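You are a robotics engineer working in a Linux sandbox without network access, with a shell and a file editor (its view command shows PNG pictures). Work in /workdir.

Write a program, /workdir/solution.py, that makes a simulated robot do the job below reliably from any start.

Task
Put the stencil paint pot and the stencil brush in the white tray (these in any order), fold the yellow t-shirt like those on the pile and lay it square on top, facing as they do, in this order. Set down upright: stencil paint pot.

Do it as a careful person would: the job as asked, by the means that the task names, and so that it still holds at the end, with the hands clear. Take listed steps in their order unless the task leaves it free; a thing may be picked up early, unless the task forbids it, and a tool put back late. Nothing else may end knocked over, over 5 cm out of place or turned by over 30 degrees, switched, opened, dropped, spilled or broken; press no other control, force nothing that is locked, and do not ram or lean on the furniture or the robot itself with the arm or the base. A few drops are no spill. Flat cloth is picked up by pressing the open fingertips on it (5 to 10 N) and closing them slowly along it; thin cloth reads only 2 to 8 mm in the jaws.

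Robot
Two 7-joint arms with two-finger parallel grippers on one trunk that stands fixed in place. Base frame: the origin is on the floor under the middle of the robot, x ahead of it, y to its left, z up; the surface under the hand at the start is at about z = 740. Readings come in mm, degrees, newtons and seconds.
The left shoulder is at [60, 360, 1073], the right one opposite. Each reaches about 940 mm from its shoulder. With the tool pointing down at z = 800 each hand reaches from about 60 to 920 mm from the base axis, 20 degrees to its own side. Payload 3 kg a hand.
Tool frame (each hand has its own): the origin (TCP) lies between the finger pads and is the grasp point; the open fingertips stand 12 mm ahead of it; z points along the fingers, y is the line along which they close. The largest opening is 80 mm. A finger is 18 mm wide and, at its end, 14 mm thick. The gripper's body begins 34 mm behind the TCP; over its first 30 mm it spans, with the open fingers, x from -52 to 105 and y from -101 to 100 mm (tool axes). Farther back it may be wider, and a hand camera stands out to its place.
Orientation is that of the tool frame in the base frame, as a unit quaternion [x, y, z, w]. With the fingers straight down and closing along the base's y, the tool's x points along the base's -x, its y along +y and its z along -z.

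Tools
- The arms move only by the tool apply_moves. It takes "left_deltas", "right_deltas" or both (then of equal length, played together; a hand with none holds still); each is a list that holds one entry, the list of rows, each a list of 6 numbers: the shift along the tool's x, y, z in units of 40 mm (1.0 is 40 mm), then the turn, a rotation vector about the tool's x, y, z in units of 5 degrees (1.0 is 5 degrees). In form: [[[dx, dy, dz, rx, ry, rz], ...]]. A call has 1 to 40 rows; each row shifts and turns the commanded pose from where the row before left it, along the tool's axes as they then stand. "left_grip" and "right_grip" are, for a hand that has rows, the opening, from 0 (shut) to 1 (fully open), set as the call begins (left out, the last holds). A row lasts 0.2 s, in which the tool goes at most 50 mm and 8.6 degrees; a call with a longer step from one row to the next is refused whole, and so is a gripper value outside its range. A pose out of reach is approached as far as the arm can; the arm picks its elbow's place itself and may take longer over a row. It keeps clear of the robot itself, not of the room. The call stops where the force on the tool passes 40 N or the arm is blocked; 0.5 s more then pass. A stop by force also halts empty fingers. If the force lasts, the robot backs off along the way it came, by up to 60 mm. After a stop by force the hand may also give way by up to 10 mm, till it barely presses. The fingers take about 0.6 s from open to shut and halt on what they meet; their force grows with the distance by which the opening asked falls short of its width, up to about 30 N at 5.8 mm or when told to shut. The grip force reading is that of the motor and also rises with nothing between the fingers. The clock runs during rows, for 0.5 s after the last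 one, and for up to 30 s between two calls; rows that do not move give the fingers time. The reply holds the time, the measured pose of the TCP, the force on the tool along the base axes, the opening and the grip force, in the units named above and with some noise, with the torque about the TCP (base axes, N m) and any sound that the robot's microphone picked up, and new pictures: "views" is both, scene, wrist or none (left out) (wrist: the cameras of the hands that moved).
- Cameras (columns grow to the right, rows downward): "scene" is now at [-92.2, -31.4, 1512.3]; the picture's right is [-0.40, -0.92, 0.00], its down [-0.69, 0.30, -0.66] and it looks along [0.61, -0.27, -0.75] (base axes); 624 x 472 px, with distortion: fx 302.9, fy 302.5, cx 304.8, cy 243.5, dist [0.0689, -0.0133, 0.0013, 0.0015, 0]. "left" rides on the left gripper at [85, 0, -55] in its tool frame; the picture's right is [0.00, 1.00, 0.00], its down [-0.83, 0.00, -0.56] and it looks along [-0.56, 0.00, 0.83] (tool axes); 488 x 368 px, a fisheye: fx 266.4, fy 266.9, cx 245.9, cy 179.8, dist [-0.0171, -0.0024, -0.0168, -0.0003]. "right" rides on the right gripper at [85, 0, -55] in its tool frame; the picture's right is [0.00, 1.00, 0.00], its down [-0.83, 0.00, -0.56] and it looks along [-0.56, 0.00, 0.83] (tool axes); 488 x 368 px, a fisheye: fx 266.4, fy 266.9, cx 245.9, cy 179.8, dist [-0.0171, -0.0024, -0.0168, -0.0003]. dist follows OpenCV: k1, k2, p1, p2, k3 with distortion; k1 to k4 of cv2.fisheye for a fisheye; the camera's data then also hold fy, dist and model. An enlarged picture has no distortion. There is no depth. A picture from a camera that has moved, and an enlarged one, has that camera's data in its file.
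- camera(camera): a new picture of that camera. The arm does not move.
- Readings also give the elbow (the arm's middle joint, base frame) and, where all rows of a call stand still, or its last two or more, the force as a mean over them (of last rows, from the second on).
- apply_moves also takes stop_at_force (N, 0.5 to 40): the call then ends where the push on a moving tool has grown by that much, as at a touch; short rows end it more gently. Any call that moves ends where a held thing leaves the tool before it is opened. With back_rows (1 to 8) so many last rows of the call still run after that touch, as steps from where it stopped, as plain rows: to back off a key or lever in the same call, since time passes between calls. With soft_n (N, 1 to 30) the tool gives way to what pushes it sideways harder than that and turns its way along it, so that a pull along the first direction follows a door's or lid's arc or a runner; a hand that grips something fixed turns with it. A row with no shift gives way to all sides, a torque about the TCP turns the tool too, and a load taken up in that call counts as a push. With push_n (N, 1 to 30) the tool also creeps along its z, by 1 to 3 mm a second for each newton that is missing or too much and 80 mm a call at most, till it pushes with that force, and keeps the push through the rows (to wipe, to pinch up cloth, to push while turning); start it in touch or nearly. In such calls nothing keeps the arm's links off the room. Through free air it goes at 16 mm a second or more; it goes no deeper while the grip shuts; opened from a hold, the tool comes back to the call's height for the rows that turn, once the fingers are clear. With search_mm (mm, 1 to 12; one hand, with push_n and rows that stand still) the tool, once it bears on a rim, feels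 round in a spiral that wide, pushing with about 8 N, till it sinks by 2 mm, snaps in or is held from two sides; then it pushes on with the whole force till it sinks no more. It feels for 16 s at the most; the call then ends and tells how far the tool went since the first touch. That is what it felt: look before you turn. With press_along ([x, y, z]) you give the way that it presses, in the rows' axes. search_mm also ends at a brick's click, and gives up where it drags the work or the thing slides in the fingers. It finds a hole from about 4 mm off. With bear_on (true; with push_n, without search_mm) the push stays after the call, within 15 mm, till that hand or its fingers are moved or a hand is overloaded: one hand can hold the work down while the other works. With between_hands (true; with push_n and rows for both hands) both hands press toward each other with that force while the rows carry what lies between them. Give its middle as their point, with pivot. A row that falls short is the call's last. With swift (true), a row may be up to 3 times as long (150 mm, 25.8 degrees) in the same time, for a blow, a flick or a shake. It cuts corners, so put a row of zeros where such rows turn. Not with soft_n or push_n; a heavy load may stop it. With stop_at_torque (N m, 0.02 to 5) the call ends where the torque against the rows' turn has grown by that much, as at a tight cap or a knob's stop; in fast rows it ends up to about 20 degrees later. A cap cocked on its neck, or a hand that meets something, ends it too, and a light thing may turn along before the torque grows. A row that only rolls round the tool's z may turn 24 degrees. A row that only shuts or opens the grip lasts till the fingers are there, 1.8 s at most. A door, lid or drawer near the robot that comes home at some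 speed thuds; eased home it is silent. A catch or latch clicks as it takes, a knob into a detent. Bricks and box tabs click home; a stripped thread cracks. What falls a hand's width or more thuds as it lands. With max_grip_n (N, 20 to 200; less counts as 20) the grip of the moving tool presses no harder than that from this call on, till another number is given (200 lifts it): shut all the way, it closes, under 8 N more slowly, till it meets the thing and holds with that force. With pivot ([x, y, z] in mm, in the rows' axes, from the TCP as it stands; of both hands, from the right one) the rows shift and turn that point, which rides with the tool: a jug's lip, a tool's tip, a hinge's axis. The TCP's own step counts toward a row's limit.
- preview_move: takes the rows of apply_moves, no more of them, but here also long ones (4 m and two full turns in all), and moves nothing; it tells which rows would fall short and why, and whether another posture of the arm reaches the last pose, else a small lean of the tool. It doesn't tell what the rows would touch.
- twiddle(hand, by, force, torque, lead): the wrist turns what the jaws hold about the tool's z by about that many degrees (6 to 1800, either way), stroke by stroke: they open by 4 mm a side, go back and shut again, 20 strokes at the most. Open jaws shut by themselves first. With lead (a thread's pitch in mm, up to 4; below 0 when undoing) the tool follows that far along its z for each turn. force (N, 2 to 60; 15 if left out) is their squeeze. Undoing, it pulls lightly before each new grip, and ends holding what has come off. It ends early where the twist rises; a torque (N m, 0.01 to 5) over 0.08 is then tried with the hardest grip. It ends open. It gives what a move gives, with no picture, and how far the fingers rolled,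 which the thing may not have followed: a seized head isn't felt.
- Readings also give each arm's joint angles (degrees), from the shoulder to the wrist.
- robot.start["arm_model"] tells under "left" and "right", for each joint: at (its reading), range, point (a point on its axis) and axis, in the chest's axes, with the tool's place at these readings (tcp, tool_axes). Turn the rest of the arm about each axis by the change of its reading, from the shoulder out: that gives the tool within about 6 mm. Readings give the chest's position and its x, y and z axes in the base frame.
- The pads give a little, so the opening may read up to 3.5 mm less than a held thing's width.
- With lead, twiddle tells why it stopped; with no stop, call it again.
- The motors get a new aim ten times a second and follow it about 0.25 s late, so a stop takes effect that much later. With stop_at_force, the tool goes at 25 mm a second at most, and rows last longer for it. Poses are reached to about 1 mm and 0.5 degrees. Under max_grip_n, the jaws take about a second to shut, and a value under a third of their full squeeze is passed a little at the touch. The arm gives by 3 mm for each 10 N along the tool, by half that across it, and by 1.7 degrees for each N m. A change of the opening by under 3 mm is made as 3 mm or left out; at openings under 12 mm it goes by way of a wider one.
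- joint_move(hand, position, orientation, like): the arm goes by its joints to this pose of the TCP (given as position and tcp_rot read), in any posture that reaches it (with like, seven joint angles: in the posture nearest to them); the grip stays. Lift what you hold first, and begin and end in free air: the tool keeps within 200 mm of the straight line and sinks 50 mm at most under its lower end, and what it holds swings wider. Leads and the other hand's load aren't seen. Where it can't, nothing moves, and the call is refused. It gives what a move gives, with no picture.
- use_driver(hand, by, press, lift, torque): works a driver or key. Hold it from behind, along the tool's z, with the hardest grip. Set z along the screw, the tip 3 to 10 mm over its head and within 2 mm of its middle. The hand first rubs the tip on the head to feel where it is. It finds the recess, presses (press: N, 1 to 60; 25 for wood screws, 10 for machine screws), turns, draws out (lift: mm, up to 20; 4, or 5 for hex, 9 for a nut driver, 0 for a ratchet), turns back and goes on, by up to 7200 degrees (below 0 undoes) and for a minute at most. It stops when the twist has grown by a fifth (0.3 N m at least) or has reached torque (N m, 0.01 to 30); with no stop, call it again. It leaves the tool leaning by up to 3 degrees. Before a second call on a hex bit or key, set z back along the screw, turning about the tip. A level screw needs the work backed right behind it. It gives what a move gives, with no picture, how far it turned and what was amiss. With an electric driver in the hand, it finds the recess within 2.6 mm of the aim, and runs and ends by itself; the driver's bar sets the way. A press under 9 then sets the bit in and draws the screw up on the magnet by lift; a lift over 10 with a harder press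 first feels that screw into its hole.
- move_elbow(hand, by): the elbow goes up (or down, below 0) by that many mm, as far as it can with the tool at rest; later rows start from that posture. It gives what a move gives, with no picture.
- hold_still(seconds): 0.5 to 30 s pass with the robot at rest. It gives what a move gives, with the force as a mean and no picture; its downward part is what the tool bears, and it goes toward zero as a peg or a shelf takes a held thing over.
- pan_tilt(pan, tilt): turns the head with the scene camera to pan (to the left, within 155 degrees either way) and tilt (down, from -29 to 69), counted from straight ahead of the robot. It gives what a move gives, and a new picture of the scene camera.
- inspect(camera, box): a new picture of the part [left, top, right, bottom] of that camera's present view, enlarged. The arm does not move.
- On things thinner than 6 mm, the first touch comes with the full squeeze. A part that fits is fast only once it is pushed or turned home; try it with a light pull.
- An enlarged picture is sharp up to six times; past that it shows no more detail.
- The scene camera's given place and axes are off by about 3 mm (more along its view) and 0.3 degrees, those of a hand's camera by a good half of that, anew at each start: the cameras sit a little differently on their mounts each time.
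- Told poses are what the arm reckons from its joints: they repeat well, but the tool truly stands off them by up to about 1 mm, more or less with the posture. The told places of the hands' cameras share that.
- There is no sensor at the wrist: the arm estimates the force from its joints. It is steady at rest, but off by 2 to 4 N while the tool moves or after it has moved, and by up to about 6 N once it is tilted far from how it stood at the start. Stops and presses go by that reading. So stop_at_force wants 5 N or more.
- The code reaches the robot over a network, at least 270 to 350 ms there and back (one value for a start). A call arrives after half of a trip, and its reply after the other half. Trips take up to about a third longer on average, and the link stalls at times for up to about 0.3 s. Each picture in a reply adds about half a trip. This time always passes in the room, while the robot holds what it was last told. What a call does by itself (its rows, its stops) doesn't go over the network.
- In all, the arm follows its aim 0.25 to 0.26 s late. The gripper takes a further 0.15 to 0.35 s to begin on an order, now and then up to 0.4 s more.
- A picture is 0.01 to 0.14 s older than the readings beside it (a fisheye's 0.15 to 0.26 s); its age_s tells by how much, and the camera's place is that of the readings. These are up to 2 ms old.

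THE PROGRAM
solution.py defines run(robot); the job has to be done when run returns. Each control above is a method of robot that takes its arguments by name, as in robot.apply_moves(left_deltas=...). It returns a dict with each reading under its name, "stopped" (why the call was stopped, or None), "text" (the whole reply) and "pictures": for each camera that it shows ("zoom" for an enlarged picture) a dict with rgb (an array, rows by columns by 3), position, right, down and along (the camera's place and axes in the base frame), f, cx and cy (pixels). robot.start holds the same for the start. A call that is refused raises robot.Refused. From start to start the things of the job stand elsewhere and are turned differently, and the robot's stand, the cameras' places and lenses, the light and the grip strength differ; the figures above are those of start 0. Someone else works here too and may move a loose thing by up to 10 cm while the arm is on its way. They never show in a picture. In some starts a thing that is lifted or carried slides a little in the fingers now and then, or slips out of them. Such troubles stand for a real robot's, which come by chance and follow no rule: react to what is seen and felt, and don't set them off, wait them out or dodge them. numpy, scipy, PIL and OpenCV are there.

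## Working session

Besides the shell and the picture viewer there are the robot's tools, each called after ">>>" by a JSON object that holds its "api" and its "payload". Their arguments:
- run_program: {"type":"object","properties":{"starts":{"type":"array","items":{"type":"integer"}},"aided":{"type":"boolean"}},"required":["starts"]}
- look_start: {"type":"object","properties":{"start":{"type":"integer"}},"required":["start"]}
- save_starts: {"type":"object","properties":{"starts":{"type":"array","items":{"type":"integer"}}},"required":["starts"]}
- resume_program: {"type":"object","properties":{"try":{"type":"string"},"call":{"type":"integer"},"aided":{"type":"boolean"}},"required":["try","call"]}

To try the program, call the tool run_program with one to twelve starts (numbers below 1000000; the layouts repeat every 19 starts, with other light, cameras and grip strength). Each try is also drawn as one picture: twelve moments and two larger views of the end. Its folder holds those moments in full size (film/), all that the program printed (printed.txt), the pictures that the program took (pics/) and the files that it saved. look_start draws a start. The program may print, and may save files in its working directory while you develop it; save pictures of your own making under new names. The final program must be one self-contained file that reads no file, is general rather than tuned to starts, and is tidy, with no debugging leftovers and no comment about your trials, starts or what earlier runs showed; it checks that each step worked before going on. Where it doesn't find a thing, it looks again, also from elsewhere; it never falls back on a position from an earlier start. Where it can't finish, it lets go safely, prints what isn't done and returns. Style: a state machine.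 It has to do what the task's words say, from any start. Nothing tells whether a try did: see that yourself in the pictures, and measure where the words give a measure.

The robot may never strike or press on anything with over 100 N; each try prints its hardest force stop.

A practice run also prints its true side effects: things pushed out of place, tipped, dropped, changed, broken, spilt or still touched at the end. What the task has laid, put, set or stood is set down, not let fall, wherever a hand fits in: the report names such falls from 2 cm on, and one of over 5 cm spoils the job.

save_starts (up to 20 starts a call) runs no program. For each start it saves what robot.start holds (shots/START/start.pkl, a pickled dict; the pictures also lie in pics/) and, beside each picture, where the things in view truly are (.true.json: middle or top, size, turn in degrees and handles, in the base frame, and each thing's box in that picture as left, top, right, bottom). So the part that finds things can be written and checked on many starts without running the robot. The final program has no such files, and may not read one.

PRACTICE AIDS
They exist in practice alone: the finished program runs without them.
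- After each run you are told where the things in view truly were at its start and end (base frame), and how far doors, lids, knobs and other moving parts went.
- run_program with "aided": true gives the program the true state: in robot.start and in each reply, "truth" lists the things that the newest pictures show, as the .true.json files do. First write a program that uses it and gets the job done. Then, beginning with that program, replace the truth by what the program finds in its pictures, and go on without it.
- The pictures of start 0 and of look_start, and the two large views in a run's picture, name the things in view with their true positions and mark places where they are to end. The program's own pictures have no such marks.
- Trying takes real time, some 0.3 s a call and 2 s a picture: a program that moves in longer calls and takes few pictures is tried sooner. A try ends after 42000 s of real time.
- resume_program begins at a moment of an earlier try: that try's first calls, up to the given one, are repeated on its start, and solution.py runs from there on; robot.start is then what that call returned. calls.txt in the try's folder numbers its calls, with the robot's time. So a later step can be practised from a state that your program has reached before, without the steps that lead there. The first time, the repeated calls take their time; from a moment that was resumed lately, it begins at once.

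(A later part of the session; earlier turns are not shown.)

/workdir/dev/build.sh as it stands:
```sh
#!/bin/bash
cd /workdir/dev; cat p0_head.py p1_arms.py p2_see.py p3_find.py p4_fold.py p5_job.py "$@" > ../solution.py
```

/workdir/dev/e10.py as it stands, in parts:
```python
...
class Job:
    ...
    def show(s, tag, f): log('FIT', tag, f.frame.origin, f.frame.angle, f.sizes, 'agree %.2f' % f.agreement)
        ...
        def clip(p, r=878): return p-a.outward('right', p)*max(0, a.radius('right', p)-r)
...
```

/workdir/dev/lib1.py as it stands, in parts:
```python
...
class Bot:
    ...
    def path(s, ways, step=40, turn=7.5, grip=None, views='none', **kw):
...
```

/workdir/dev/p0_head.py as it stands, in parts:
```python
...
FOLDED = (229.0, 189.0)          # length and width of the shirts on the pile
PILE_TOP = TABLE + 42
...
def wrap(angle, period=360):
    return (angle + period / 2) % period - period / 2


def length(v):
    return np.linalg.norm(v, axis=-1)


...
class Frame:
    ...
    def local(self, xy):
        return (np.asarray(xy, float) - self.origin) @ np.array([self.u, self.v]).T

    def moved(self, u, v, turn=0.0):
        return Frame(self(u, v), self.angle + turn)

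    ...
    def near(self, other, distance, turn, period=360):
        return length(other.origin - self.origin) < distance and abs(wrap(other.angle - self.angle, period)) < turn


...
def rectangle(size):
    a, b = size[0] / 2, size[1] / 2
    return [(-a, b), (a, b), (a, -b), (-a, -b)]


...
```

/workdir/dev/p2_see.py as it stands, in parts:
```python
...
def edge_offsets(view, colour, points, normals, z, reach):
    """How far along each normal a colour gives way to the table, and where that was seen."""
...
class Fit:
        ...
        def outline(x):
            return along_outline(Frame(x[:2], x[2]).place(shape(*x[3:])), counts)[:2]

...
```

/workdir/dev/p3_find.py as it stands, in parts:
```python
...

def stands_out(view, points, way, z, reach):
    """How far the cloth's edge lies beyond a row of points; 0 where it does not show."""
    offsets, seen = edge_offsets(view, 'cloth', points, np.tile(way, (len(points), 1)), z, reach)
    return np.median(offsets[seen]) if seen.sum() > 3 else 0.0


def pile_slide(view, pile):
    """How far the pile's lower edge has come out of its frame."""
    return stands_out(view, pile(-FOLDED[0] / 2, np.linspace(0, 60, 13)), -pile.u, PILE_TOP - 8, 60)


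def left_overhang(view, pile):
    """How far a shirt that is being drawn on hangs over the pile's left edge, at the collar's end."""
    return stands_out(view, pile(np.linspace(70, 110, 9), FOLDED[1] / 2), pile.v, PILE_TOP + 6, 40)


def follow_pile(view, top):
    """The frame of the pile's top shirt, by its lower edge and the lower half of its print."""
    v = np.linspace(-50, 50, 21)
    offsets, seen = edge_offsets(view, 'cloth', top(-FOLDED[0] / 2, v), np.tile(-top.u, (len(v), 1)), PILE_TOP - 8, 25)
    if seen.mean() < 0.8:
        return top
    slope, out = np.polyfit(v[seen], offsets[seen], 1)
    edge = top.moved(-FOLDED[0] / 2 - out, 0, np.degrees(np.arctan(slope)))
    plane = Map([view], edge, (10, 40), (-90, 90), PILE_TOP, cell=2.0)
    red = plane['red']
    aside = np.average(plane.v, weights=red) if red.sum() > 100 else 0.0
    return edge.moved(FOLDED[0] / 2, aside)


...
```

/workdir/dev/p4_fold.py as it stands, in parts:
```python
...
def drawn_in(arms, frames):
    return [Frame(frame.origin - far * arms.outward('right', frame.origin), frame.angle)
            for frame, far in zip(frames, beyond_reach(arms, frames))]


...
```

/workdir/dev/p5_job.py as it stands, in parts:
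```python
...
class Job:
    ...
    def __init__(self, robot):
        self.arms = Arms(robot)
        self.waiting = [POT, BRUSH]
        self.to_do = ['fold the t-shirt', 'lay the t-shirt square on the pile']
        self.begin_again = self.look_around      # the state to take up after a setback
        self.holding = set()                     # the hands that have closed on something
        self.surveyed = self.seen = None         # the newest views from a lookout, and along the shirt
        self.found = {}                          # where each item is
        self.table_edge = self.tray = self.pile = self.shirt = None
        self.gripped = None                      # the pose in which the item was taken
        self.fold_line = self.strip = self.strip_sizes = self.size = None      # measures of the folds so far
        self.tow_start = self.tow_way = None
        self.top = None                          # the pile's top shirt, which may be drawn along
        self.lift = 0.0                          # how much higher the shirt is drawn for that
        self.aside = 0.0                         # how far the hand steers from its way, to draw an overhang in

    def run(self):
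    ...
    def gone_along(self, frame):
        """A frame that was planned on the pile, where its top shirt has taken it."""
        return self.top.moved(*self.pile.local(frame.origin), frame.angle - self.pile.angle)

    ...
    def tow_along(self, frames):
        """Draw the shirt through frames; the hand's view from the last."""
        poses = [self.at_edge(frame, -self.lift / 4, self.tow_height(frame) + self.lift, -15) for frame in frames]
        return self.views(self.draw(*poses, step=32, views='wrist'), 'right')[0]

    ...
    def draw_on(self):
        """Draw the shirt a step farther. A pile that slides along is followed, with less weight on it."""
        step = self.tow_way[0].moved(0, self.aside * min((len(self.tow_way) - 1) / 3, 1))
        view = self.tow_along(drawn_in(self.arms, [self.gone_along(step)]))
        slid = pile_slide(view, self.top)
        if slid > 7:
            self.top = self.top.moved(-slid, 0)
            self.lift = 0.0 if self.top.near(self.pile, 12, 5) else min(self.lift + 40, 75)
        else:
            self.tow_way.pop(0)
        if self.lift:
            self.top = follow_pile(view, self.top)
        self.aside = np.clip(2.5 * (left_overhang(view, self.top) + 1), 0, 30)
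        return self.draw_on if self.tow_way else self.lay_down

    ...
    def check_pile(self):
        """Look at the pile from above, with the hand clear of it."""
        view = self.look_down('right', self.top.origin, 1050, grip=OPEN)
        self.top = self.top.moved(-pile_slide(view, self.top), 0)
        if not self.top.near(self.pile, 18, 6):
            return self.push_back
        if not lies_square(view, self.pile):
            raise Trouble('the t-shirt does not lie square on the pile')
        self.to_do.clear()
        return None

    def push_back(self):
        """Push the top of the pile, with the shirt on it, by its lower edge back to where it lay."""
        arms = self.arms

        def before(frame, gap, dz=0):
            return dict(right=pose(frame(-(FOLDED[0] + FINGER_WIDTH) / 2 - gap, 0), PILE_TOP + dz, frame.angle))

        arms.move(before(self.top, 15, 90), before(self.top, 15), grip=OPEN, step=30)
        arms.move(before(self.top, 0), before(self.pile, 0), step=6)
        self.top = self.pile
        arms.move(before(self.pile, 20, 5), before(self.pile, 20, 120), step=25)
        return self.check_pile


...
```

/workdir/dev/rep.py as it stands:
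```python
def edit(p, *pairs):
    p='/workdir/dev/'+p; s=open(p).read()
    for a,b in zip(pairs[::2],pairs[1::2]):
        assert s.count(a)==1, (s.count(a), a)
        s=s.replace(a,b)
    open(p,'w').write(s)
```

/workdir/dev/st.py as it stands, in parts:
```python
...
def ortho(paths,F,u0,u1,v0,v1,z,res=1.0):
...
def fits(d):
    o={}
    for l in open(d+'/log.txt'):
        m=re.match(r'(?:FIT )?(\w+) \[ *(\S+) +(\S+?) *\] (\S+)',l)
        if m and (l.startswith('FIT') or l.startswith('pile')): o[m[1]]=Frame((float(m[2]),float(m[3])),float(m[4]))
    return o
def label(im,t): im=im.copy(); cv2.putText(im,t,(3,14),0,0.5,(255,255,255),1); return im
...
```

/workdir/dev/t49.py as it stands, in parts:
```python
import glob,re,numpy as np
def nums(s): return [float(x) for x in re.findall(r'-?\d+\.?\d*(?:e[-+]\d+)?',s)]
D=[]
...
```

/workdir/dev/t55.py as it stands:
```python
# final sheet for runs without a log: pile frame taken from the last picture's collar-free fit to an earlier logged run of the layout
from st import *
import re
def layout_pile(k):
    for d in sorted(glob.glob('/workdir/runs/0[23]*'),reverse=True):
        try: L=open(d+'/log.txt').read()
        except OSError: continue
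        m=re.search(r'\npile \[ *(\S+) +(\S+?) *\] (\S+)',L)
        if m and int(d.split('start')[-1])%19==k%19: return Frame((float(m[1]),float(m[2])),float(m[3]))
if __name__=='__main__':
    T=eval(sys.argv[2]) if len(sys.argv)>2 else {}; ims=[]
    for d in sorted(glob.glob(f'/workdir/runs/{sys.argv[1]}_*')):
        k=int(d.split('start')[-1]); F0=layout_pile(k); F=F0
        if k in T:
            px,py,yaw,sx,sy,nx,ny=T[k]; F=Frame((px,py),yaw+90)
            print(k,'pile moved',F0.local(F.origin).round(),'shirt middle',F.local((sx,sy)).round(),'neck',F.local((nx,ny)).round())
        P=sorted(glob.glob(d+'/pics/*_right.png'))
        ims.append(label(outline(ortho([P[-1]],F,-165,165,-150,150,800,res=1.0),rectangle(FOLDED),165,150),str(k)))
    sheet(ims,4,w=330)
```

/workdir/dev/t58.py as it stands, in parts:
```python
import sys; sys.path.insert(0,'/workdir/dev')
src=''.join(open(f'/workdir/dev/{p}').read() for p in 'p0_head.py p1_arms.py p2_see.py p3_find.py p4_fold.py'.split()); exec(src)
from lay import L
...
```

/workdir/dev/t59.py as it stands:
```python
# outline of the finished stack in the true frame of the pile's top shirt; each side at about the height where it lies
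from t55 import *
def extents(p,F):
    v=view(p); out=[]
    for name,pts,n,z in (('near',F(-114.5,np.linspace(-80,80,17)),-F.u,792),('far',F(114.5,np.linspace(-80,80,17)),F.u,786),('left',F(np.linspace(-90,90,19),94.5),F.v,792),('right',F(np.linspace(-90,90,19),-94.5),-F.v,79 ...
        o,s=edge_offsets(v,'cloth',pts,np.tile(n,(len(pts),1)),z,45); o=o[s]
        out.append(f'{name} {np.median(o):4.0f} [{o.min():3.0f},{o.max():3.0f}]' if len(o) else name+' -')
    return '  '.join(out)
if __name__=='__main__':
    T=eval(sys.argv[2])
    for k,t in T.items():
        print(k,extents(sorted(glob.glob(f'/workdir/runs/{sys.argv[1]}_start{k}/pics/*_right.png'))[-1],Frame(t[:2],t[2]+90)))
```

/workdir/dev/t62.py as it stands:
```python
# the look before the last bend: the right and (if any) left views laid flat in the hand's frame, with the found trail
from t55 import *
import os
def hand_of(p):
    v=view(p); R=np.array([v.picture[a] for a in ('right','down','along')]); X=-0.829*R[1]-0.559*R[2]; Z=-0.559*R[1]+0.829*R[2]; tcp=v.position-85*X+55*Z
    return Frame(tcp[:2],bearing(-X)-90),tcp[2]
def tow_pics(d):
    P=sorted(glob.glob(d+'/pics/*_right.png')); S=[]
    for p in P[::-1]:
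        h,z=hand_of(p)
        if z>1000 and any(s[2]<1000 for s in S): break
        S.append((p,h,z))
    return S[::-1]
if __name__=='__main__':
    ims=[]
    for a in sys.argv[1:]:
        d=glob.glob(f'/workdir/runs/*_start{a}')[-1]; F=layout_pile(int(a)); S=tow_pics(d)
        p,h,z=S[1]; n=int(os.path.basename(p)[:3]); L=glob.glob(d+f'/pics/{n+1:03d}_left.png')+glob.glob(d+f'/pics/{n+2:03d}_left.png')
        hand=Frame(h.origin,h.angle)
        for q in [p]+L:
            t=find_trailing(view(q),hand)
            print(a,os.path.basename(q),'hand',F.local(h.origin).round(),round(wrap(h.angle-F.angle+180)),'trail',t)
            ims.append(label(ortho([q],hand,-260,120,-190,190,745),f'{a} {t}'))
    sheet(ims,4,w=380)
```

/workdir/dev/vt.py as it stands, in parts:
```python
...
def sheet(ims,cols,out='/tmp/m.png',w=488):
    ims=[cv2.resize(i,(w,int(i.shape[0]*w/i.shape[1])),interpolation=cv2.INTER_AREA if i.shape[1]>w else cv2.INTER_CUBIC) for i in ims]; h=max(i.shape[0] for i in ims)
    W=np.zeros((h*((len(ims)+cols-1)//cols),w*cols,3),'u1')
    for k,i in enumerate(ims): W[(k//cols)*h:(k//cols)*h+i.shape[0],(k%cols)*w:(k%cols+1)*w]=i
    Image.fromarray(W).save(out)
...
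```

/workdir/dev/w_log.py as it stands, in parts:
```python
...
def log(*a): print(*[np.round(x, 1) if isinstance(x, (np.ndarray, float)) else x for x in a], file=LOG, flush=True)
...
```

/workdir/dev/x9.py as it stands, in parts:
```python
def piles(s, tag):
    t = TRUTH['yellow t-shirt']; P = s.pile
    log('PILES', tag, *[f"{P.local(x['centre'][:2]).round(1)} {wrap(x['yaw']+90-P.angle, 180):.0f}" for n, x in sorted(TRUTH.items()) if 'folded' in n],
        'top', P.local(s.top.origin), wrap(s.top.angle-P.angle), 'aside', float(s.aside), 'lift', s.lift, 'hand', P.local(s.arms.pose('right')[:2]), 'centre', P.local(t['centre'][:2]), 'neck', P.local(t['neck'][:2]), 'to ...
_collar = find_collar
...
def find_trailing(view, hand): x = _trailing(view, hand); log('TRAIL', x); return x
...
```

```bash
cd /workdir/dev; for k in 365 359 320 361 335 346 178 179 180 181 182 184; do echo "== $k $(grep TRAIL ../runs/038_start$k/log.txt | tr '\n' ' ') $(grep COLLAR ../runs/038_start$k/log.txt| tr '\n' ' ')"; grep -E "^PILES (induced|draw_on|check_pile)" ../runs/038_start$k/log.txt | sed -E 's/^PILES //; s/ +/ /g; s/centre \[[^]]*\] //; s/ topz.*//' | cut -c1-150; done
```

```text
== 365 TRAIL None TRAIL -28.5  COLLAR [ 91.5 -20.5] 0.7 
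draw_on [ 9.2 -0.4] -2 [ 0.7 -1.7] 1 top [0. 0.] 0.0 aside 30.0 lift 0.0 hand [-0.5 25.6] neck [176.9 -6.8]
draw_on [ 9.2 -0.4] -2 [ 0.7 -1.7] 1 top [0. 0.] 0.0 aside 7.5 lift 0.0 hand [-17.2 -9.9] neck [151.4 0.3]
draw_on [ 9.2 -0.4] -2 [ 0.7 -1.7] 1 top [0. 0.] 0.0 aside 11.2 lift 0.0 hand [-39.9 5.2] neck [142.5 -13.2]
draw_on [ 9.2 -0.4] -2 [ 0.7 -1.7] 1 top [0. 0.] 0.0 aside 6.2 lift 0.0 hand [-59.8 -3.4] neck [130.4 -15. ]
draw_on [ 9.2 -0.4] -2 [ 0.7 -1.7] 1 top [0. 0.] 0.0 aside 2.5 lift 0.0 hand [-79.8 -2.4] neck [116.1 -21.2]
draw_on [ 9.2 -0.4] -2 [ 0.7 -1.7] 1 top [0. 0.] 0.0 aside 2.5 lift 0.0 hand [-100. -0.] neck [ 99.6 -25.3]
check_pile [ 9.2 -0.4] -2 [ 0.7 -1.7] 1 top [-10. 0.] 0.0 aside 2.5 lift 0.0 hand [-40.6 8.9] neck [ 99.1 -26.2]
== 359 TRAIL -21.0  COLLAR [87.  -8.5] 0.7 
draw_on [12.6 7.5] -2 [-7.3 1.3] 6 top [0. 0.] 0.0 aside 15.0 lift 0.0 hand [-0. 22.7] neck [181.8 7.1]
draw_on [9.1 6.5] -2 [-10.4 1.3] 6 top [-10. -0.] 0.0 aside 7.5 lift 0.0 hand [-18.6 3.8] neck [161.2 11.7]
draw_on [2.5 5.5] -2 [-18. 0.6] 6 top [-18. 0.] 0.0 aside 12.5 lift 40.0 hand [-29.2 12. ] neck [149.9 5.9]
draw_on [-15.5 1.9] -0 [-35.1 -3.3] 8 top [-33.1 4.2] 7.3 aside 0.0 lift 75 hand [-27.2 6.7] neck [136.9 8. ]
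draw_on [-18.7 1.9] 1 [-60.4 -0.3] 9 top [-57.9 1.1] 7.3 aside 27.5 lift 75 hand [-37.1 24.9] neck [99.5 9.7]
draw_on [-18.7 1.9] 1 [-60.7 -1.3] 8 top [-59.6 6.7] 8.8 aside 0.0 lift 75 hand [-56.1 -6.3] neck [91.3 13.4]
draw_on [-18.7 1.9] 1 [-61.7 -1. ] 8 top [-60.4 7.7] 9.3 aside 0.0 lift 75 hand [-82.8 15.1] neck [80.2 11.7]
draw_on [-21.2 0.6] 2 [-69.9 -3.6] 10 top [-68.9 3.6] 9.5 aside 0.0 lift 75 hand [-101.5 5.7] neck [71.4 13.6]
draw_on [-21.2 0.6] 2 [-21.2 0.6] 2 top [-72.6 3.6] 10.5 aside 0.0 lift 75 hand [-110.5 0.6] neck [66.3 14.2]
draw_on [-21.2 0.6] 2 [-75.9 -5.8] 10 top [-75. 1.6] 10.0 aside 0.0 lift 75 hand [-133.3 -7.4] neck [34.7 10.8]
draw_on [-21.2 0.6] 2 [-75.9 -5.8] 10 top [-75. 1.6] 9.9 aside 0.0 lift 75 hand [-155.2 -12.7] neck [18.9 7.5]
check_pile [-21.2 0.6] 2 [-75.9 -5.8] 10 top [-98.6 -2.5] 9.9 aside 0.0 lift 75 hand [-116.6 3.3] neck [15.8 7.5]
check_pile [-0.6 2.3] 1 [-2.8 -4.3] 2 top [-21. -0.] 0.0 aside 0.0 lift 75 hand [-42.6 -1.8] neck [91.7 -1.4]
check_pile [0.3 2. ] 1 [-1.9 -4.7] 2 top [-19. 0.] 0.0 aside 0.0 lift 75 hand [-41.5 -0.8] neck [92.7 -1.8]
check_pile [0.3 2. ] 1 [-1.9 -4.7] 2 top [-19. 0.] 0.0 aside 0.0 lift 75 hand [-42.4 -1.5] neck [92.7 -1.8]
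check_pile [0.3 2. ] 1 [-1.9 -4.7] 2 top [-19. 0.] 0.0 aside 0.0 lift 75 hand [-41.6 -1.2] neck [92.7 -1.8]
check_pile [0.3 2. ] 1 [-1.9 -4.7] 2 top [-19. 0.] 0.0 aside 0.0 lift 75 hand [-41.7 -1.3] neck [92.7 -1.8]
check_pile [0.3 2. ] 1 [-0.9 -5. ] 2 top [-19. 0.] 0.0 aside 0.0 lift 75 hand [-41.2 -1.2] neck [92.7 -1.8]
check_pile [0.3 2. ] 1 [-0.9 -5. ] 2 top [-19. 0.] 0.0 aside 0.0 lift 75 hand [-41. -0.] neck [92.7 -1.8]
check_pile [0.3 2. ] 1 [-0.9 -5. ] 2 top [-18. 0.] 0.0 aside 0.0 lift 75 hand [-42.6 -1.2] neck [93.9 -1.1]
== 320 TRAIL -6.0  COLLAR [112.5   6.5] 0.5 
draw_on [ 7.1 -1.7] -1 [-1.3 -5.1] 1 top [0. 0.] 0.0 aside 0.0 lift 0.0 hand [ 0.2 -10. ] neck [197. 17.7]
draw_on [ 7.1 -1.7] -1 [-8.8 -4.1] 1 top [0. 0.] 0.0 aside 0.0 lift 0.0 hand [-20. -5.4] neck [177.7 12.3]
draw_on [ 7.1 -1.7] -1 [-8.8 -4.1] 1 top [0. 0.] 0.0 aside 0.0 lift 0.0 hand [-39.9 -1.2] neck [147.4 5.8]
draw_on [ 7.1 -1.7] -1 [-8.8 -4.1] 1 top [0. 0.] 0.0 aside 0.0 lift 0.0 hand [-59.4 -0.6] neck [125.5 5.8]
draw_on [ 7.1 -1.7] -1 [-8.8 -4.1] 1 top [0. 0.] 0.0 aside 2.5 lift 0.0 hand [-80.5 0. ] neck [120.4 5.4]
draw_on [ 7.1 -1.7] -1 [-8.8 -4.1] 1 top [0. 0.] 0.0 aside 2.5 lift 0.0 hand [-99.4 0.2] neck [110. 5.6]
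check_pile [ 7.1 -1.7] -1 [-8.8 -4.1] 1 top [-6. 0.] 0.0 aside 2.5 lift 0.0 hand [-34.7 -22.2] neck [109.7 6.6]
== 361 TRAIL -10.5  COLLAR [99. 11.] 0.7 
draw_on [6. 5.9] -2 [-0.7 -1.3] 1 top [0. 0.] 0.0 aside 0.0 lift 0.0 hand [ 1.6 -16.2] neck [183.5 23. ]
draw_on [6. 5.9] -2 [-0.7 -1.3] 1 top [0. 0.] 0.0 aside 0.0 lift 0.0 hand [-20.1 -7.1] neck [160.9 12.3]
draw_on [6. 5.9] -2 [-0.7 -1.3] 1 top [0. 0.] 0.0 aside 0.0 lift 0.0 hand [-40.1 -2.5] neck [146.1 11.4]
draw_on [6. 5.9] -2 [-0.7 -1.3] 1 top [0. 0.] 0.0 aside 0.0 lift 0.0 hand [-60.3 -0.2] neck [133.9 9.4]
draw_on [6. 5.9] -2 [-0.7 -1.3] 1 top [0. 0.] 0.0 aside 2.5 lift 0.0 hand [-79.8 -0.4] neck [118.6 9.4]
draw_on [6. 5.9] -2 [-0.7 -1.3] 1 top [0. 0.] 0.0 aside 2.5 lift 0.0 hand [-99.8 -0.2] neck [107.3 7.9]
check_pile [6. 5.9] -2 [-0.7 -1.3] 1 top [-5. -0.] 0.0 aside 2.5 lift 0.0 hand [-37.5 -19.1] neck [107.3 7.9]
== 335 TRAIL -12.0  COLLAR [111.    6.5] 0.5 
draw_on [10.7 4.6] -2 [-5.9 -4.9] 2 top [0. 0.] 0.0 aside 2.5 lift 0.0 hand [0.3 2.6] neck [191.5 13.7]
draw_on [10.7 4.6] -2 [-5.9 -4.9] 2 top [0. 0.] 0.0 aside 5.0 lift 0.0 hand [-19.7 3.1] neck [168.9 13.9]
draw_on [10.7 4.6] -2 [-5.9 -4.9] 2 top [0. 0.] 0.0 aside 0.0 lift 0.0 hand [-40.1 -2.4] neck [144.4 14.5]
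draw_on [10.7 4.6] -2 [-5.9 -4.9] 2 top [0. 0.] 0.0 aside 0.0 lift 0.0 hand [-59.4 1.5] neck [126.3 7.4]
draw_on [10.7 4.6] -2 [-5.9 -4.9] 2 top [0. 0.] 0.0 aside 2.5 lift 0.0 hand [-80.5 0.1] neck [120.2 7.8]
draw_on [10.7 4.6] -2 [-5.9 -4.9] 2 top [0. 0.] 0.0 aside 2.5 lift 0.0 hand [-99.6 0.1] neck [110.6 5.9]
check_pile [10.7 4.6] -2 [-5.9 -4.9] 2 top [-4. 0.] 0.0 aside 2.5 lift 0.0 hand [-42.6 -5.7] neck [110.8 6.9]
== 346 TRAIL -16.5  COLLAR [115.5  17. ] 0.5 
draw_on [4.6 0.6] -3 [-10.2 0.3] 1 top [0. 0.] 0.0 aside 0.0 lift 0.0 hand [-0.4 12.5] neck [192. 3.]
draw_on [4.6 0.6] -3 [-10.2 0.3] 1 top [0. 0.] 0.0 aside 10.0 lift 0.0 hand [-19.2 12.4] neck [173.7 8.9]
draw_on [4.6 0.6] -3 [-10.2 0.3] 1 top [0. 0.] 0.0 aside 7.5 lift 0.0 hand [-39.8 -2.6] neck [133.4 13.7]
draw_on [4.6 0.6] -3 [-10.2 0.3] 1 top [0. 0.] 0.0 aside 5.0 lift 0.0 hand [-60.1 -3.1] neck [119.6 15.1]
draw_on [4.6 0.6] -3 [-10.2 0.3] 1 top [0. 0.] 0.0 aside 2.5 lift 0.0 hand [-79.8 -1.2] neck [115.1 12.9]
draw_on [4.6 0.6] -3 [-10.2 0.3] 1 top [0. 0.] 0.0 aside 2.5 lift 0.0 hand [-99.6 -0.3] neck [107.9 9.8]
check_pile [4.6 0.6] -3 [-10.2 0.3] 1 top [-8. -0.] 0.0 aside 2.5 lift 0.0 hand [-41.2 9.9] neck [107.9 9.8]
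== 178 TRAIL -6.0  COLLAR [96. -4.] 0.8 
induced [6.2 7.6] -2 [-34.9 -7.7] 10 top [0. 0.] 0.0 aside 0.0 lift 0.0 hand [-77.3 -11.3] neck [ 97.2 420.8]
draw_on [6.2 7.6] -2 [-34.9 -7.7] 10 top [0. 0.] 0.0 aside 2.5 lift 0.0 hand [-0.6 -9.8] neck [186.4 7.5]
draw_on [6.2 7.6] -2 [-34.9 -7.7] 10 top [0. 0.] 0.0 aside 0.0 lift 0.0 hand [-19.2 -7.5] neck [168. 4.6]
draw_on [6.2 7.6] -2 [-34.9 -7.7] 10 top [-34. -0.] 0.0 aside 10.0 lift 40.0 hand [-40.1 -1.4] neck [145.3 0.2]
draw_on [4.1 6.8] -2 [-38.9 -8.3] 10 top [-34.5 -5.7] 8.0 aside 2.5 lift 40.0 hand [-63.6 -12. ] neck [112. -0.9]
draw_on [4.1 6.8] -2 [-38.9 -8.3] 10 top [-35.2 -3. ] 10.4 aside 0.0 lift 40.0 hand [-83.3 -14.5] neck [93. 0.4]
draw_on [4.1 6.8] -2 [-38.9 -8.3] 10 top [-35.9 -2.8] 10.6 aside 12.5 lift 40.0 hand [-104.7 -15.1] neck [79.2 3. ]
draw_on [4.1 6.8] -2 [-38.9 -8.3] 10 top [-37.3 1.6] 10.9 aside 0.0 lift 40.0 hand [-124.2 -19.8] neck [67.5 6.4]
check_pile [4.1 6.8] -2 [-38.9 -8.3] 10 top [-40.3 1. ] 10.9 aside 0.0 lift 40.0 hand [-78.7 -1.7] neck [66.4 5.5]
check_pile [8.1 6.3] -2 [-2.8 -9.5] 1 top [-3. 0.] 0.0 aside 0.0 lift 40.0 hand [-41. -4.3] neck [102.4 -13.8]
== 179 TRAIL -9.0  COLLAR [ 85.5 -10. ] 0.7 
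induced [ 6.2 -1.9] -2 [-38. -2.5] 11 top [0. 0.] 0.0 aside 0.0 lift 0.0 hand [-79.8 -13.8] neck [-93.6 461.2]
draw_on [ 6.2 -1.9] -2 [-38. -2.5] 11 top [0. 0.] 0.0 aside 2.5 lift 0.0 hand [-0. -4.5] neck [192.3 6.5]
draw_on [ 1.2 -2.4] -1 [-45. -3.2] 11 top [0. 0.] 0.0 aside 0.0 lift 0.0 hand [-19.7 -1.9] neck [173.7 1.6]
draw_on [-3.8 -3. ] -1 [-51. -3.9] 11 top [0. 0.] 0.0 aside 0.0 lift 0.0 hand [-40.1 0.7] neck [152.9 -1.6]
draw_on [-10.9 -2.7] -1 [-58.9 -4.7] 11 top [-59.5 0. ] 0.0 aside 0.0 lift 40.0 hand [-60.4 0.4] neck [130.8 -1.9]
draw_on [-14.8 -3.1] -0 [-65.9 -5.4] 12 top [-63. -1.1] 9.5 aside 0.0 lift 75 hand [-109.5 1.1] neck [72.6 -3. ]
draw_on [-14.8 -3.1] -0 [-65.9 -5.4] 12 top [-64.3 0.3] 11.5 aside 0.0 lift 75 hand [-103.3 -7.2] neck [55.2 0.2]
draw_on [-14.8 -3.1] -0 [-65.9 -5.4] 12 top [-65.1 1.1] 11.9 aside 0.0 lift 75 hand [-124.1 -11.9] neck [40. 1.6]
draw_on [-14.8 -3.1] -0 [-65.9 -5.4] 12 top [-64.8 -1.7] 12.1 aside 0.0 lift 75 hand [-144.5 -16.3] neck [30.8 2.7]
check_pile [-14.8 -3.1] -0 [-65.9 -5.4] 12 top [-77.5 -4.4] 12.1 aside 0.0 lift 75 hand [-104.6 -15.8] neck [28.8 2.5]
check_pile [ 0.3 -3.5] -1 [-2.6 -4.8] -0 top [-13. 0.] 0.0 aside 0.0 lift 75 hand [-39.2 -14.5] neck [ 92.9 -13.9]
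== 180 TRAIL -18.0  COLLAR [87. 11.] 0.7 
induced [1.1 4.1] -3 [-30.2 9.7] -9 top [0. 0.] 0.0 aside 0.0 lift 0.0 hand [-69.6 20.8] neck [166.9 435.6]
draw_on [1.1 4.1] -3 [-30.2 9.7] -9 top [0. 0.] 0.0 aside 20.0 lift 0.0 hand [ 0.2 16.7] neck [172.8 5.7]
draw_on [1.1 4.1] -3 [-30.2 9.7] -9 top [-29. 0.] 0.0 aside 0.0 lift 40.0 hand [-18.5 -5.2] neck [154.3 12.2]
draw_on [1.1 4.1] -3 [-30.2 9.7] -9 top [-27.5 14.5] -6.5 aside 0.0 lift 40.0 hand [-39.2 14.9] neck [116.7 -2.1]
draw_on [1.1 4.1] -3 [-30.2 9.7] -9 top [-27.3 13.1] -8.0 aside 15.0 lift 40.0 hand [-56.8 26.5] neck [99.8 -3.9]
draw_on [1.1 4.1] -3 [-30.2 9.7] -9 top [-27.3 12.4] -8.4 aside 10.0 lift 40.0 hand [-76.6 13.3] neck [89.5 0.7]
draw_on [1.1 4.1] -3 [-30.2 9.7] -9 top [-27.4 13.2] -8.5 aside 0.0 lift 40.0 hand [-97.1 19.6] neck [81.5 -2.3]
draw_on [1.1 4.1] -3 [-30.2 9.7] -9 top [-26.8 17.6] -9.0 aside 0.0 lift 40.0 hand [-117.1 26.4] neck [66.5 -3. ]
check_pile [1.1 4.1] -3 [-30.2 9.7] -9 top [-41.6 19.9] -9.0 aside 0.0 lift 40.0 hand [-66.2 30.1] neck [65.3 -4.6]
check_pile [7.2 2.4] -2 [-3.1 3.3] -0 top [-15. -0.] 0.0 aside 0.0 lift 40.0 hand [-39.7 11.9] neck [92.9 5.6]
== 181 TRAIL -4.5  COLLAR [112.5  -8.5] 0.6 
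induced [1.7 0.8] -3 [-34.4 -9.3] 10 top [0. 0.] 0.0 aside 0.0 lift 0.0 hand [-74.3 6.3] neck [249.2 336.3]
draw_on [1.7 0.8] -3 [-34.4 -9.3] 10 top [0. 0.] 0.0 aside 0.0 lift 0.0 hand [ 0.5 -13.4] neck [203.4 2.5]
draw_on [0.3 0.5] -3 [-35.3 -8.8] 10 top [0. 0.] 0.0 aside 0.0 lift 0.0 hand [-20.3 -6.5] neck [183. -7.]
draw_on [0.3 0.5] -3 [-35.3 -8.8] 10 top [-36. -0.] 0.0 aside 0.0 lift 40.0 hand [-39.4 -2.9] neck [162.5 -9.4]
draw_on [0.3 0.5] -3 [-36.6 -9.1] 10 top [-32.2 -8. ] 7.7 aside 0.0 lift 40.0 hand [-66.7 -2.7] neck [121. -11.3]
draw_on [0.3 0.5] -3 [-36.6 -9.1] 10 top [-32.7 -5.1] 10.5 aside 0.0 lift 40.0 hand [-81.6 -14.9] neck [112.5 -5.9]
draw_on [0.3 0.5] -3 [-36.6 -9.1] 10 top [-33.1 -4.6] 11.0 aside 0.0 lift 40.0 hand [-101.3 -18.1] neck [99.7 -3.7]
draw_on [0.3 0.5] -3 [-36.6 -9.1] 10 top [-33.6 -4.8] 10.8 aside 0.0 lift 40.0 hand [-120.8 -21.9] neck [86.9 -1.4]
check_pile [0.3 0.5] -3 [-36.6 -9.1] 10 top [-33.6 -4.8] 10.8 aside 0.0 lift 40.0 hand [-72.4 10.2] neck [86.1 -0.9]
check_pile [5.3 0.9] -4 [-3.1 -6.8] 0 top [-1. 0.] 0.0 aside 0.0 lift 40.0 hand [-40.7 12.7] neck [118.7 -20.5]
== 182 TRAIL -10.5  COLLAR [100.5 -25. ] 0.6 
induced [ 2.9 10.3] -2 [-38.9 -4. ] 11 top [0. 0.] 0.0 aside 0.0 lift 0.0 hand [-82.1 -1.8] neck [ 53.9 419.1]
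draw_on [ 2.9 10.3] -2 [-38.9 -4. ] 11 top [0. 0.] 0.0 aside 0.0 lift 0.0 hand [ 0.7 -0.3] neck [189.6 -1.5]
draw_on [ 2.9 10.3] -2 [-38.9 -4. ] 11 top [0. 0.] 0.0 aside 0.0 lift 0.0 hand [-20.5 2.4] neck [169.2 -4.7]
draw_on [ 2.9 10.3] -2 [-38.9 -4. ] 11 top [-39. 0.] 0.0 aside 0.0 lift 40.0 hand [-39.3 2. ] neck [144.2 -5.6]
draw_on [ 2.9 10.3] -2 [-38.9 -4. ] 11 top [-36.4 -2.7] 8.6 aside 0.0 lift 40.0 hand [-69.4 3. ] neck [106.6 -11.7]
draw_on [ 2.9 10.3] -2 [-38.9 -4. ] 11 top [-37.5 -1.6] 10.6 aside 0.0 lift 40.0 hand [-85.9 -9.3] neck [91.6 -5.8]
draw_on [ 2.9 10.3] -2 [-38.9 -4. ] 11 top [-37.9 -0.4] 10.9 aside 0.0 lift 40.0 hand [-105.6 -14.4] neck [82.6 -4.6]
draw_on [ 2.9 10.3] -2 [-38.9 -4. ] 11 top [-39.1 3. ] 10.9 aside 0.0 lift 40.0 hand [-126.7 -17.6] neck [72.2 -5.1]
check_pile [ 2.9 10.3] -2 [-38.9 -4. ] 11 top [-41.1 2.7] 10.9 aside 0.0 lift 40.0 hand [-80.5 0.8] neck [70. -5.6]
== 184 TRAIL -4.5  COLLAR [82.5 12.5] 0.6 
induced [2.9 5.2] -3 [-33.7 -5.9] -9 top [0. 0.] 0.0 aside 0.0 lift 0.0 hand [-69.9 -31.1] neck [-253. 441.5]
draw_on [2.9 5.2] -3 [-33.7 -5.9] -9 top [0. 0.] 0.0 aside 0.0 lift 0.0 hand [ 0.2 -14.4] neck [186.1 8. ]
draw_on [2. 4.8] -3 [-35.1 -5.4] -9 top [-27.5 0. ] 0.0 aside 0.0 lift 40.0 hand [-19.9 -7.2] neck [167.5 0.7]
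draw_on [-13.7 3.1] -2 [-51.3 -8.4] -8 top [-45.6 -2.4] -6.6 aside 25.0 lift 75 hand [-37.7 -7.4] neck [127.6 -0.9]
draw_on [-13.7 3.1] -2 [-51.3 -8.4] -8 top [-46.3 -4.7] -7.7 aside 2.5 lift 75 hand [-48.8 -32.8] neck [ 98.5 -11.9]
draw_on [-13.7 3.1] -2 [-51.3 -8.4] -8 top [-46.5 -4.3] -7.7 aside 2.5 lift 75 hand [-67.9 -7.6] neck [ 85.3 -19. ]
draw_on [-13.7 3.1] -2 [-51.3 -8.4] -8 top [-47.1 -4. ] -7.9 aside 7.5 lift 75 hand [-87.2 -0.7] neck [ 65.2 -16. ]
draw_on [-13.7 3.1] -2 [-51.3 -8.4] -8 top [-47.5 -4.1] -8.0 aside 0.0 lift 75 hand [-108.6 2.1] neck [ 56. -12.5]
draw_on [-13.7 3.1] -2 [-51.3 -8.4] -8 top [-47.4 -3.4] -7.7 aside 0.0 lift 75 hand [-127.6 7.2] neck [ 45.3 -10.7]
check_pile [-13.7 3.1] -2 [-51.3 -8.4] -8 top [-64.3 -1.1] -7.7 aside 0.0 lift 75 hand [-81.3 -27.4] neck [ 43.1 -10.7]
check_pile [-10.1 2.6] -1 [-2.9 -6.2] 1 top [-15. -0.] 0.0 aside 0.0 lift 75 hand [-33.9 -24.8] neck [90.7 5.4]
```

```bash
cd /workdir/dev; cat > t70.py <<'E'
# final sheet of a logged run, in the true frame of the pile's top shirt (magenta) with the first frame (white)
from t59 import *
ims=[]
for d in sorted(glob.glob(f'/workdir/runs/{sys.argv[1]}_*')):
    P=fits(d)['pile']; L=[l for l in open(d+'/log.txt') if l.startswith('PILES')]
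    nums=lambda l: [float(x) for x in re.findall(r'-?\d+\.?\d*',l.split(' top ')[0])]
    first,last=nums(L[0])[-3:],nums(L[-1])[-3:]
    F=P.moved(last[0]-first[0],last[1]-first[1],last[2]-first[2]); neck=[float(x) for x in re.findall(r'-?\d+\.?\d*',L[-1].split('neck')[1])][:2]
    p=sorted(glob.glob(d+'/pics/*_right.png'))[-1]
    print(d[-3:],'top moved',np.round(np.subtract(last,first)),'neck',F.local(P(*neck)).round(),extents(p,F))
    ims.append(label(outline(ortho([p],F,-160,150,-135,135,796,res=1.0),rectangle(FOLDED),150,135),d[-3:]))
sheet(ims,6,w=270)
E
rm -f /tmp/m.png; python3 t70.py 038
```

```text
178 top moved [ 0. -9.  1.] neck [102.  -6.] near    2 [ -8,  4]  far  -10 [-15, -1]  left    1 [-13, 10]  right   -3 [ -6,  0]
179 top moved [-2. -3. -1.] neck [95. -9.] near    9 [  3, 15]  far  -18 [-26, -5]  left   -1 [-14,  5]  right    2 [-23,  8]
180 top moved [0. 2. 0.] neck [93.  3.] near   13 [ 10, 17]  far  -19 [-27, -8]  left    4 [-12,  7]  right    1 [-33,  6]
181 top moved [-1. -7.  1.] neck [119. -16.] near    1 [-10,  2]  far    3 [ -7, 14]  left    2 [ -9,  8]  right    5 [ -8, 12]
182 top moved [-34.  -5.  11.] neck [102. -21.] near  -22 [-45,-10]  far   26 [-12, 42]  left  -10 [-34, 13]  right   15 [-22, 39]
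184 top moved [-2. -4.  0.] neck [92.  9.] near   10 [ -1, 13]  far  -19 [-28,-13]  left    6 [-23,  9]  right   -2 [-27,  2]
320 top moved [-8.  1.  0.] neck [117.   6.] near   -3 [-23, -2]  far    0 [ -9,  8]  left   -1 [-10,  1]  right   -3 [ -7, -1]
335 top moved [-4. -0.  2.] neck [115.   3.] near   -1 [-11,  1]  far   -1 [ -4, 13]  left    1 [  1,  4]  right   -8 [-11, -4]
346 top moved [-7.  1.  1.] neck [115.   6.] near    0 [-22,  1]  far   -1 [ -8,  8]  left   -3 [ -6, -2]  right   -1 [-12,  0]
359 top moved [-4. -5.  2.] neck [98.  1.] near   13 [  5, 16]  far  -19 [-23, -7]  left    0 [-21,  7]  right   -5 [-19, -1]
361 top moved [0. 0. 0.] neck [107.   8.] near    2 [ -2,  6]  far  -11 [-13, -1]  left    0 [ -2,  3]  right    7 [  3,  9]
365 top moved [0. 0. 0.] neck [ 99. -26.] near   14 [ -3, 16]  far  -18 [-33, -2]  left   -6 [-29, -4]  right   10 [ -9, 18]
```

View /tmp/m.png

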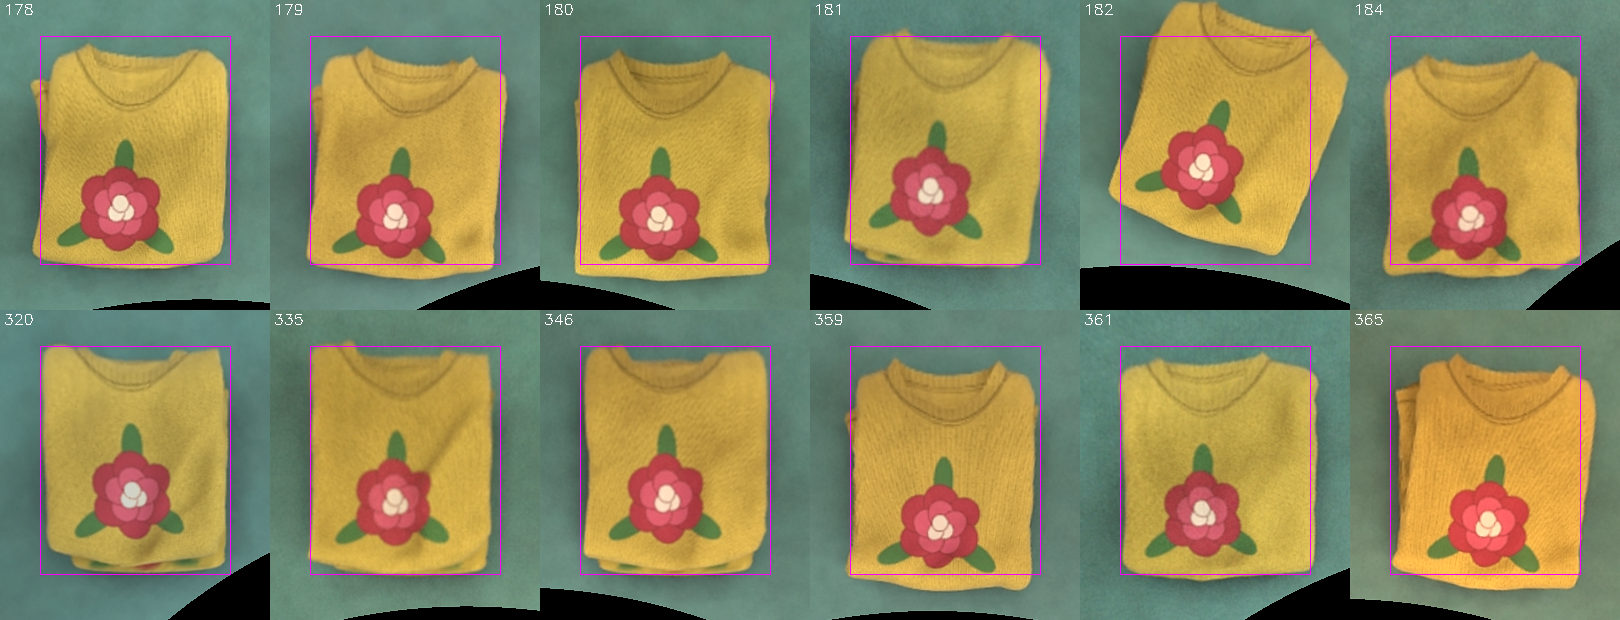

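```bash
cd /workdir/dev
cat > /tmp/ed.py <<'E'
from rep import edit
edit('p3_find.py', '''def stands_out(view, points, way, z, reach):
    """How far the cloth's edge lies beyond a row of points; 0 where it does not show."""
    offsets, seen = edge_offsets(view, 'cloth', points, np.tile(way, (len(points), 1)), z, reach)
    return np.median(offsets[seen]) if seen.sum() > 3 else 0.0


def pile_slide(view, pile):
    """How far the pile's lower edge has come out of its frame."""
    return stands_out(view, pile(-FOLDED[0] / 2, np.linspace(0, 60, 13)), -pile.u, PILE_TOP - 8, 60)


def left_overhang(view, pile):
    """How far a shirt that is being drawn on hangs over the pile's left edge, at the collar's end."""
    return stands_out(view, pile(np.linspace(70, 110, 9), FOLDED[1] / 2), pile.v, PILE_TOP + 6, 40)
''', '''def lower_edge(view, pile, v, reach):
    """How far the pile's lower edge has come out of its frame at each v, and where that was seen."""
    return edge_offsets(view, 'cloth', pile(-FOLDED[0] / 2, v), np.tile(-pile.u, (len(v), 1)), PILE_TOP - 8, reach)


def pile_slide(view, pile):
    offsets, seen = lower_edge(view, pile, np.linspace(0, 60, 13), 60)
    return np.median(offsets[seen]) if seen.sum() > 3 else 0.0
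''', '''edge_offsets(view, 'cloth', top(-FOLDED[0] / 2, v), np.tile(-top.u, (len(v), 1)), PILE_TOP - 8, 25)''', 'lower_edge(view, top, v, 25)')
edit('p5_job.py', '''        self.aside = 0.0                         # how far the hand steers from its way, to draw an overhang in
''', '''        self.pushed_back = False
''', '''        step = self.tow_way[0].moved(0, self.aside * min((len(self.tow_way) - 1) / 3, 1))
        view = self.tow_along(drawn_in(self.arms, [self.gone_along(step)]))
''', '''        view = self.tow_along(drawn_in(self.arms, [self.gone_along(self.tow_way[0])]))
''', '''        self.aside = np.clip(2.5 * (left_overhang(view, self.top) + 1), 0, 30)
''', '', '-self.lift / 4', '-self.lift / 3',
"self.top.near(self.pile, 18, 6)", "self.top.near(self.pile, 25 if self.pushed_back else 18, 6)",
"        self.top = self.pile\n", "        self.top, self.pushed_back = self.pile, True\n")
E
PYTHONPATH=. python3 /tmp/ed.py; sed -i "s/'aside', float(s.aside), //" x9.py
cat > t71.py <<'E'
# the trail at the look against the reach of the bend
from t62 import *
R=[]
for r in sys.argv[1:]:
  for d in sorted(glob.glob(f'/workdir/runs/{r}_start*')):
    k=int(d.split('start')[-1]); F=layout_pile(k)
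    if r=='034' and k%2==0: continue
    S=tow_pics(d); i=next(i for i,s in enumerate(S) if length(F.local(s[1].origin)-(90,-25))<45 and s[2]<1000)
    p,h,z=S[i]; n=int(os.path.basename(p)[:3]); L=glob.glob(d+f'/pics/{n+1:03d}_left.png')+glob.glob(d+f'/pics/{n+2:03d}_left.png')
    t=find_trailing(view(p),h)
    if t is None and L: t=find_trailing(view(L[0]),h)
    if t is None: continue
    slant=wrap(h.angle-F.angle+180); hv=F.local(h.origin)[1]; sh=np.array((60,-360.))
    h0=S[i-1][1]
    R.append((k%19,k,t,slant,hv,42+2.2*t+0.62*slant+1.5*hv,length(F(190,60)-sh),length(F(210,160)-sh),length(h0.origin-sh),wrap(h0.angle-F.angle+180),length(h0.origin-h.origin),*F.local(h0.origin)))
R=np.array(sorted(R)); np.save('/tmp/R71.npy',R)
for l in np.unique(R[:,0]):
    Q=R[R[:,0]==l]; print('L%-2d'%l,'r bend %.0f %.0f start %.0f slant0 %.0f dist %.0f at %.0f %.0f'%tuple(Q[:,6:].mean(0)),'slant %.0f'%Q[:,3].mean(),'trail',Q[:,2],'drift',Q[:,5].round())
E
python3 t71.py 032 034 036 037 038
```

```text
L0  r bend 848 857 start 741 slant0 164 dist 546 at 30 510 slant 50 trail [ -7.5 -12.  -10.5] drift [11. -2.  1.]
L1  r bend 730 766 start 759 slant0 170 dist 446 at 94 414 slant 41 trail [-7.5 -9.  -4.5] drift [ 5. -4. 10.]
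L2  r bend 809 824 start 762 slant0 163 dist 461 at 96 428 slant 41 trail [ -7.5 -12.   -6. ] drift [ 3. -7.  2.]
L3  r bend 972 968 start 761 slant0 158 dist 628 at -35 616 slant 71 trail [-16.5 -24.  -24. ] drift [41. 32. 30.]
L4  r bend 804 756 start 699 slant0 105 dist 391 at 242 329 slant 40 trail [-19.5 -15.  -27.  -25.5] drift [-29. -16. -43. -38.]
L5  r bend 775 801 start 765 slant0 170 dist 446 at 95 412 slant 41 trail [ -6.  -10.5  -6. ] drift [ 3. -2.  3.]
L6  r bend 953 959 start 758 slant0 169 dist 590 at -56 557 slant 77 trail [-22.5 -24.  -18. ] drift [19. 17. 30.]
L7  r bend 680 665 start 656 slant0 117 dist 385 at 226 330 slant 41 trail [ -4.5 -13.5  -6. ] drift [ 8. -7.  5.]
L8  r bend 805 805 start 760 slant0 147 dist 418 at 163 380 slant 41 trail [-10.5 -10.5 -12. ] drift [-6. -5. -9.]
L9  r bend 774 721 start 673 slant0 89 dist 394 at 257 325 slant 40 trail [-18. -12.] drift [-24. -13.]
L10 r bend 638 588 start 558 slant0 88 dist 395 at 263 324 slant 40 trail [ -4.5 -13.5 -10.5] drift [  6. -17.  -6.]
L11 r bend 759 738 start 714 slant0 113 dist 383 at 224 327 slant 41 trail [-10.5  -4.5] drift [-6.  6.]
L12 r bend 844 823 start 755 slant0 132 dist 412 at 188 367 slant 43 trail [-15.  -12.  -19.5] drift [-17.  -9. -28.]
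L13 r bend 837 859 start 750 slant0 0 dist 511 at 5 468 slant 42 trail [-4.5 -7.5] drift [ 8. -2.]
L14 r bend 629 586 start 564 slant0 92 dist 394 at 257 324 slant 40 trail [ -1.5 -12. ] drift [ 12. -14.]
L15 r bend 825 794 start 737 slant0 122 dist 382 at 211 332 slant 41 trail [-10.5] drift [-4.]
L16 r bend 814 831 start 757 slant0 168 dist 473 at 72 438 slant 41 trail [-9.  -6.  -4.5 -9. ] drift [-4.  3.  6. -7.]
L17 r bend 804 776 start 735 slant0 118 dist 383 at 221 329 slant 41 trail [-16.5 -21.  -15. ] drift [-17. -29. -17.]
L18 r bend 724 738 start 756 slant0 130 dist 378 at 206 328 slant 41 trail [ -9.  -13.5  -7.5] drift [ -3. -13.   4.]
```

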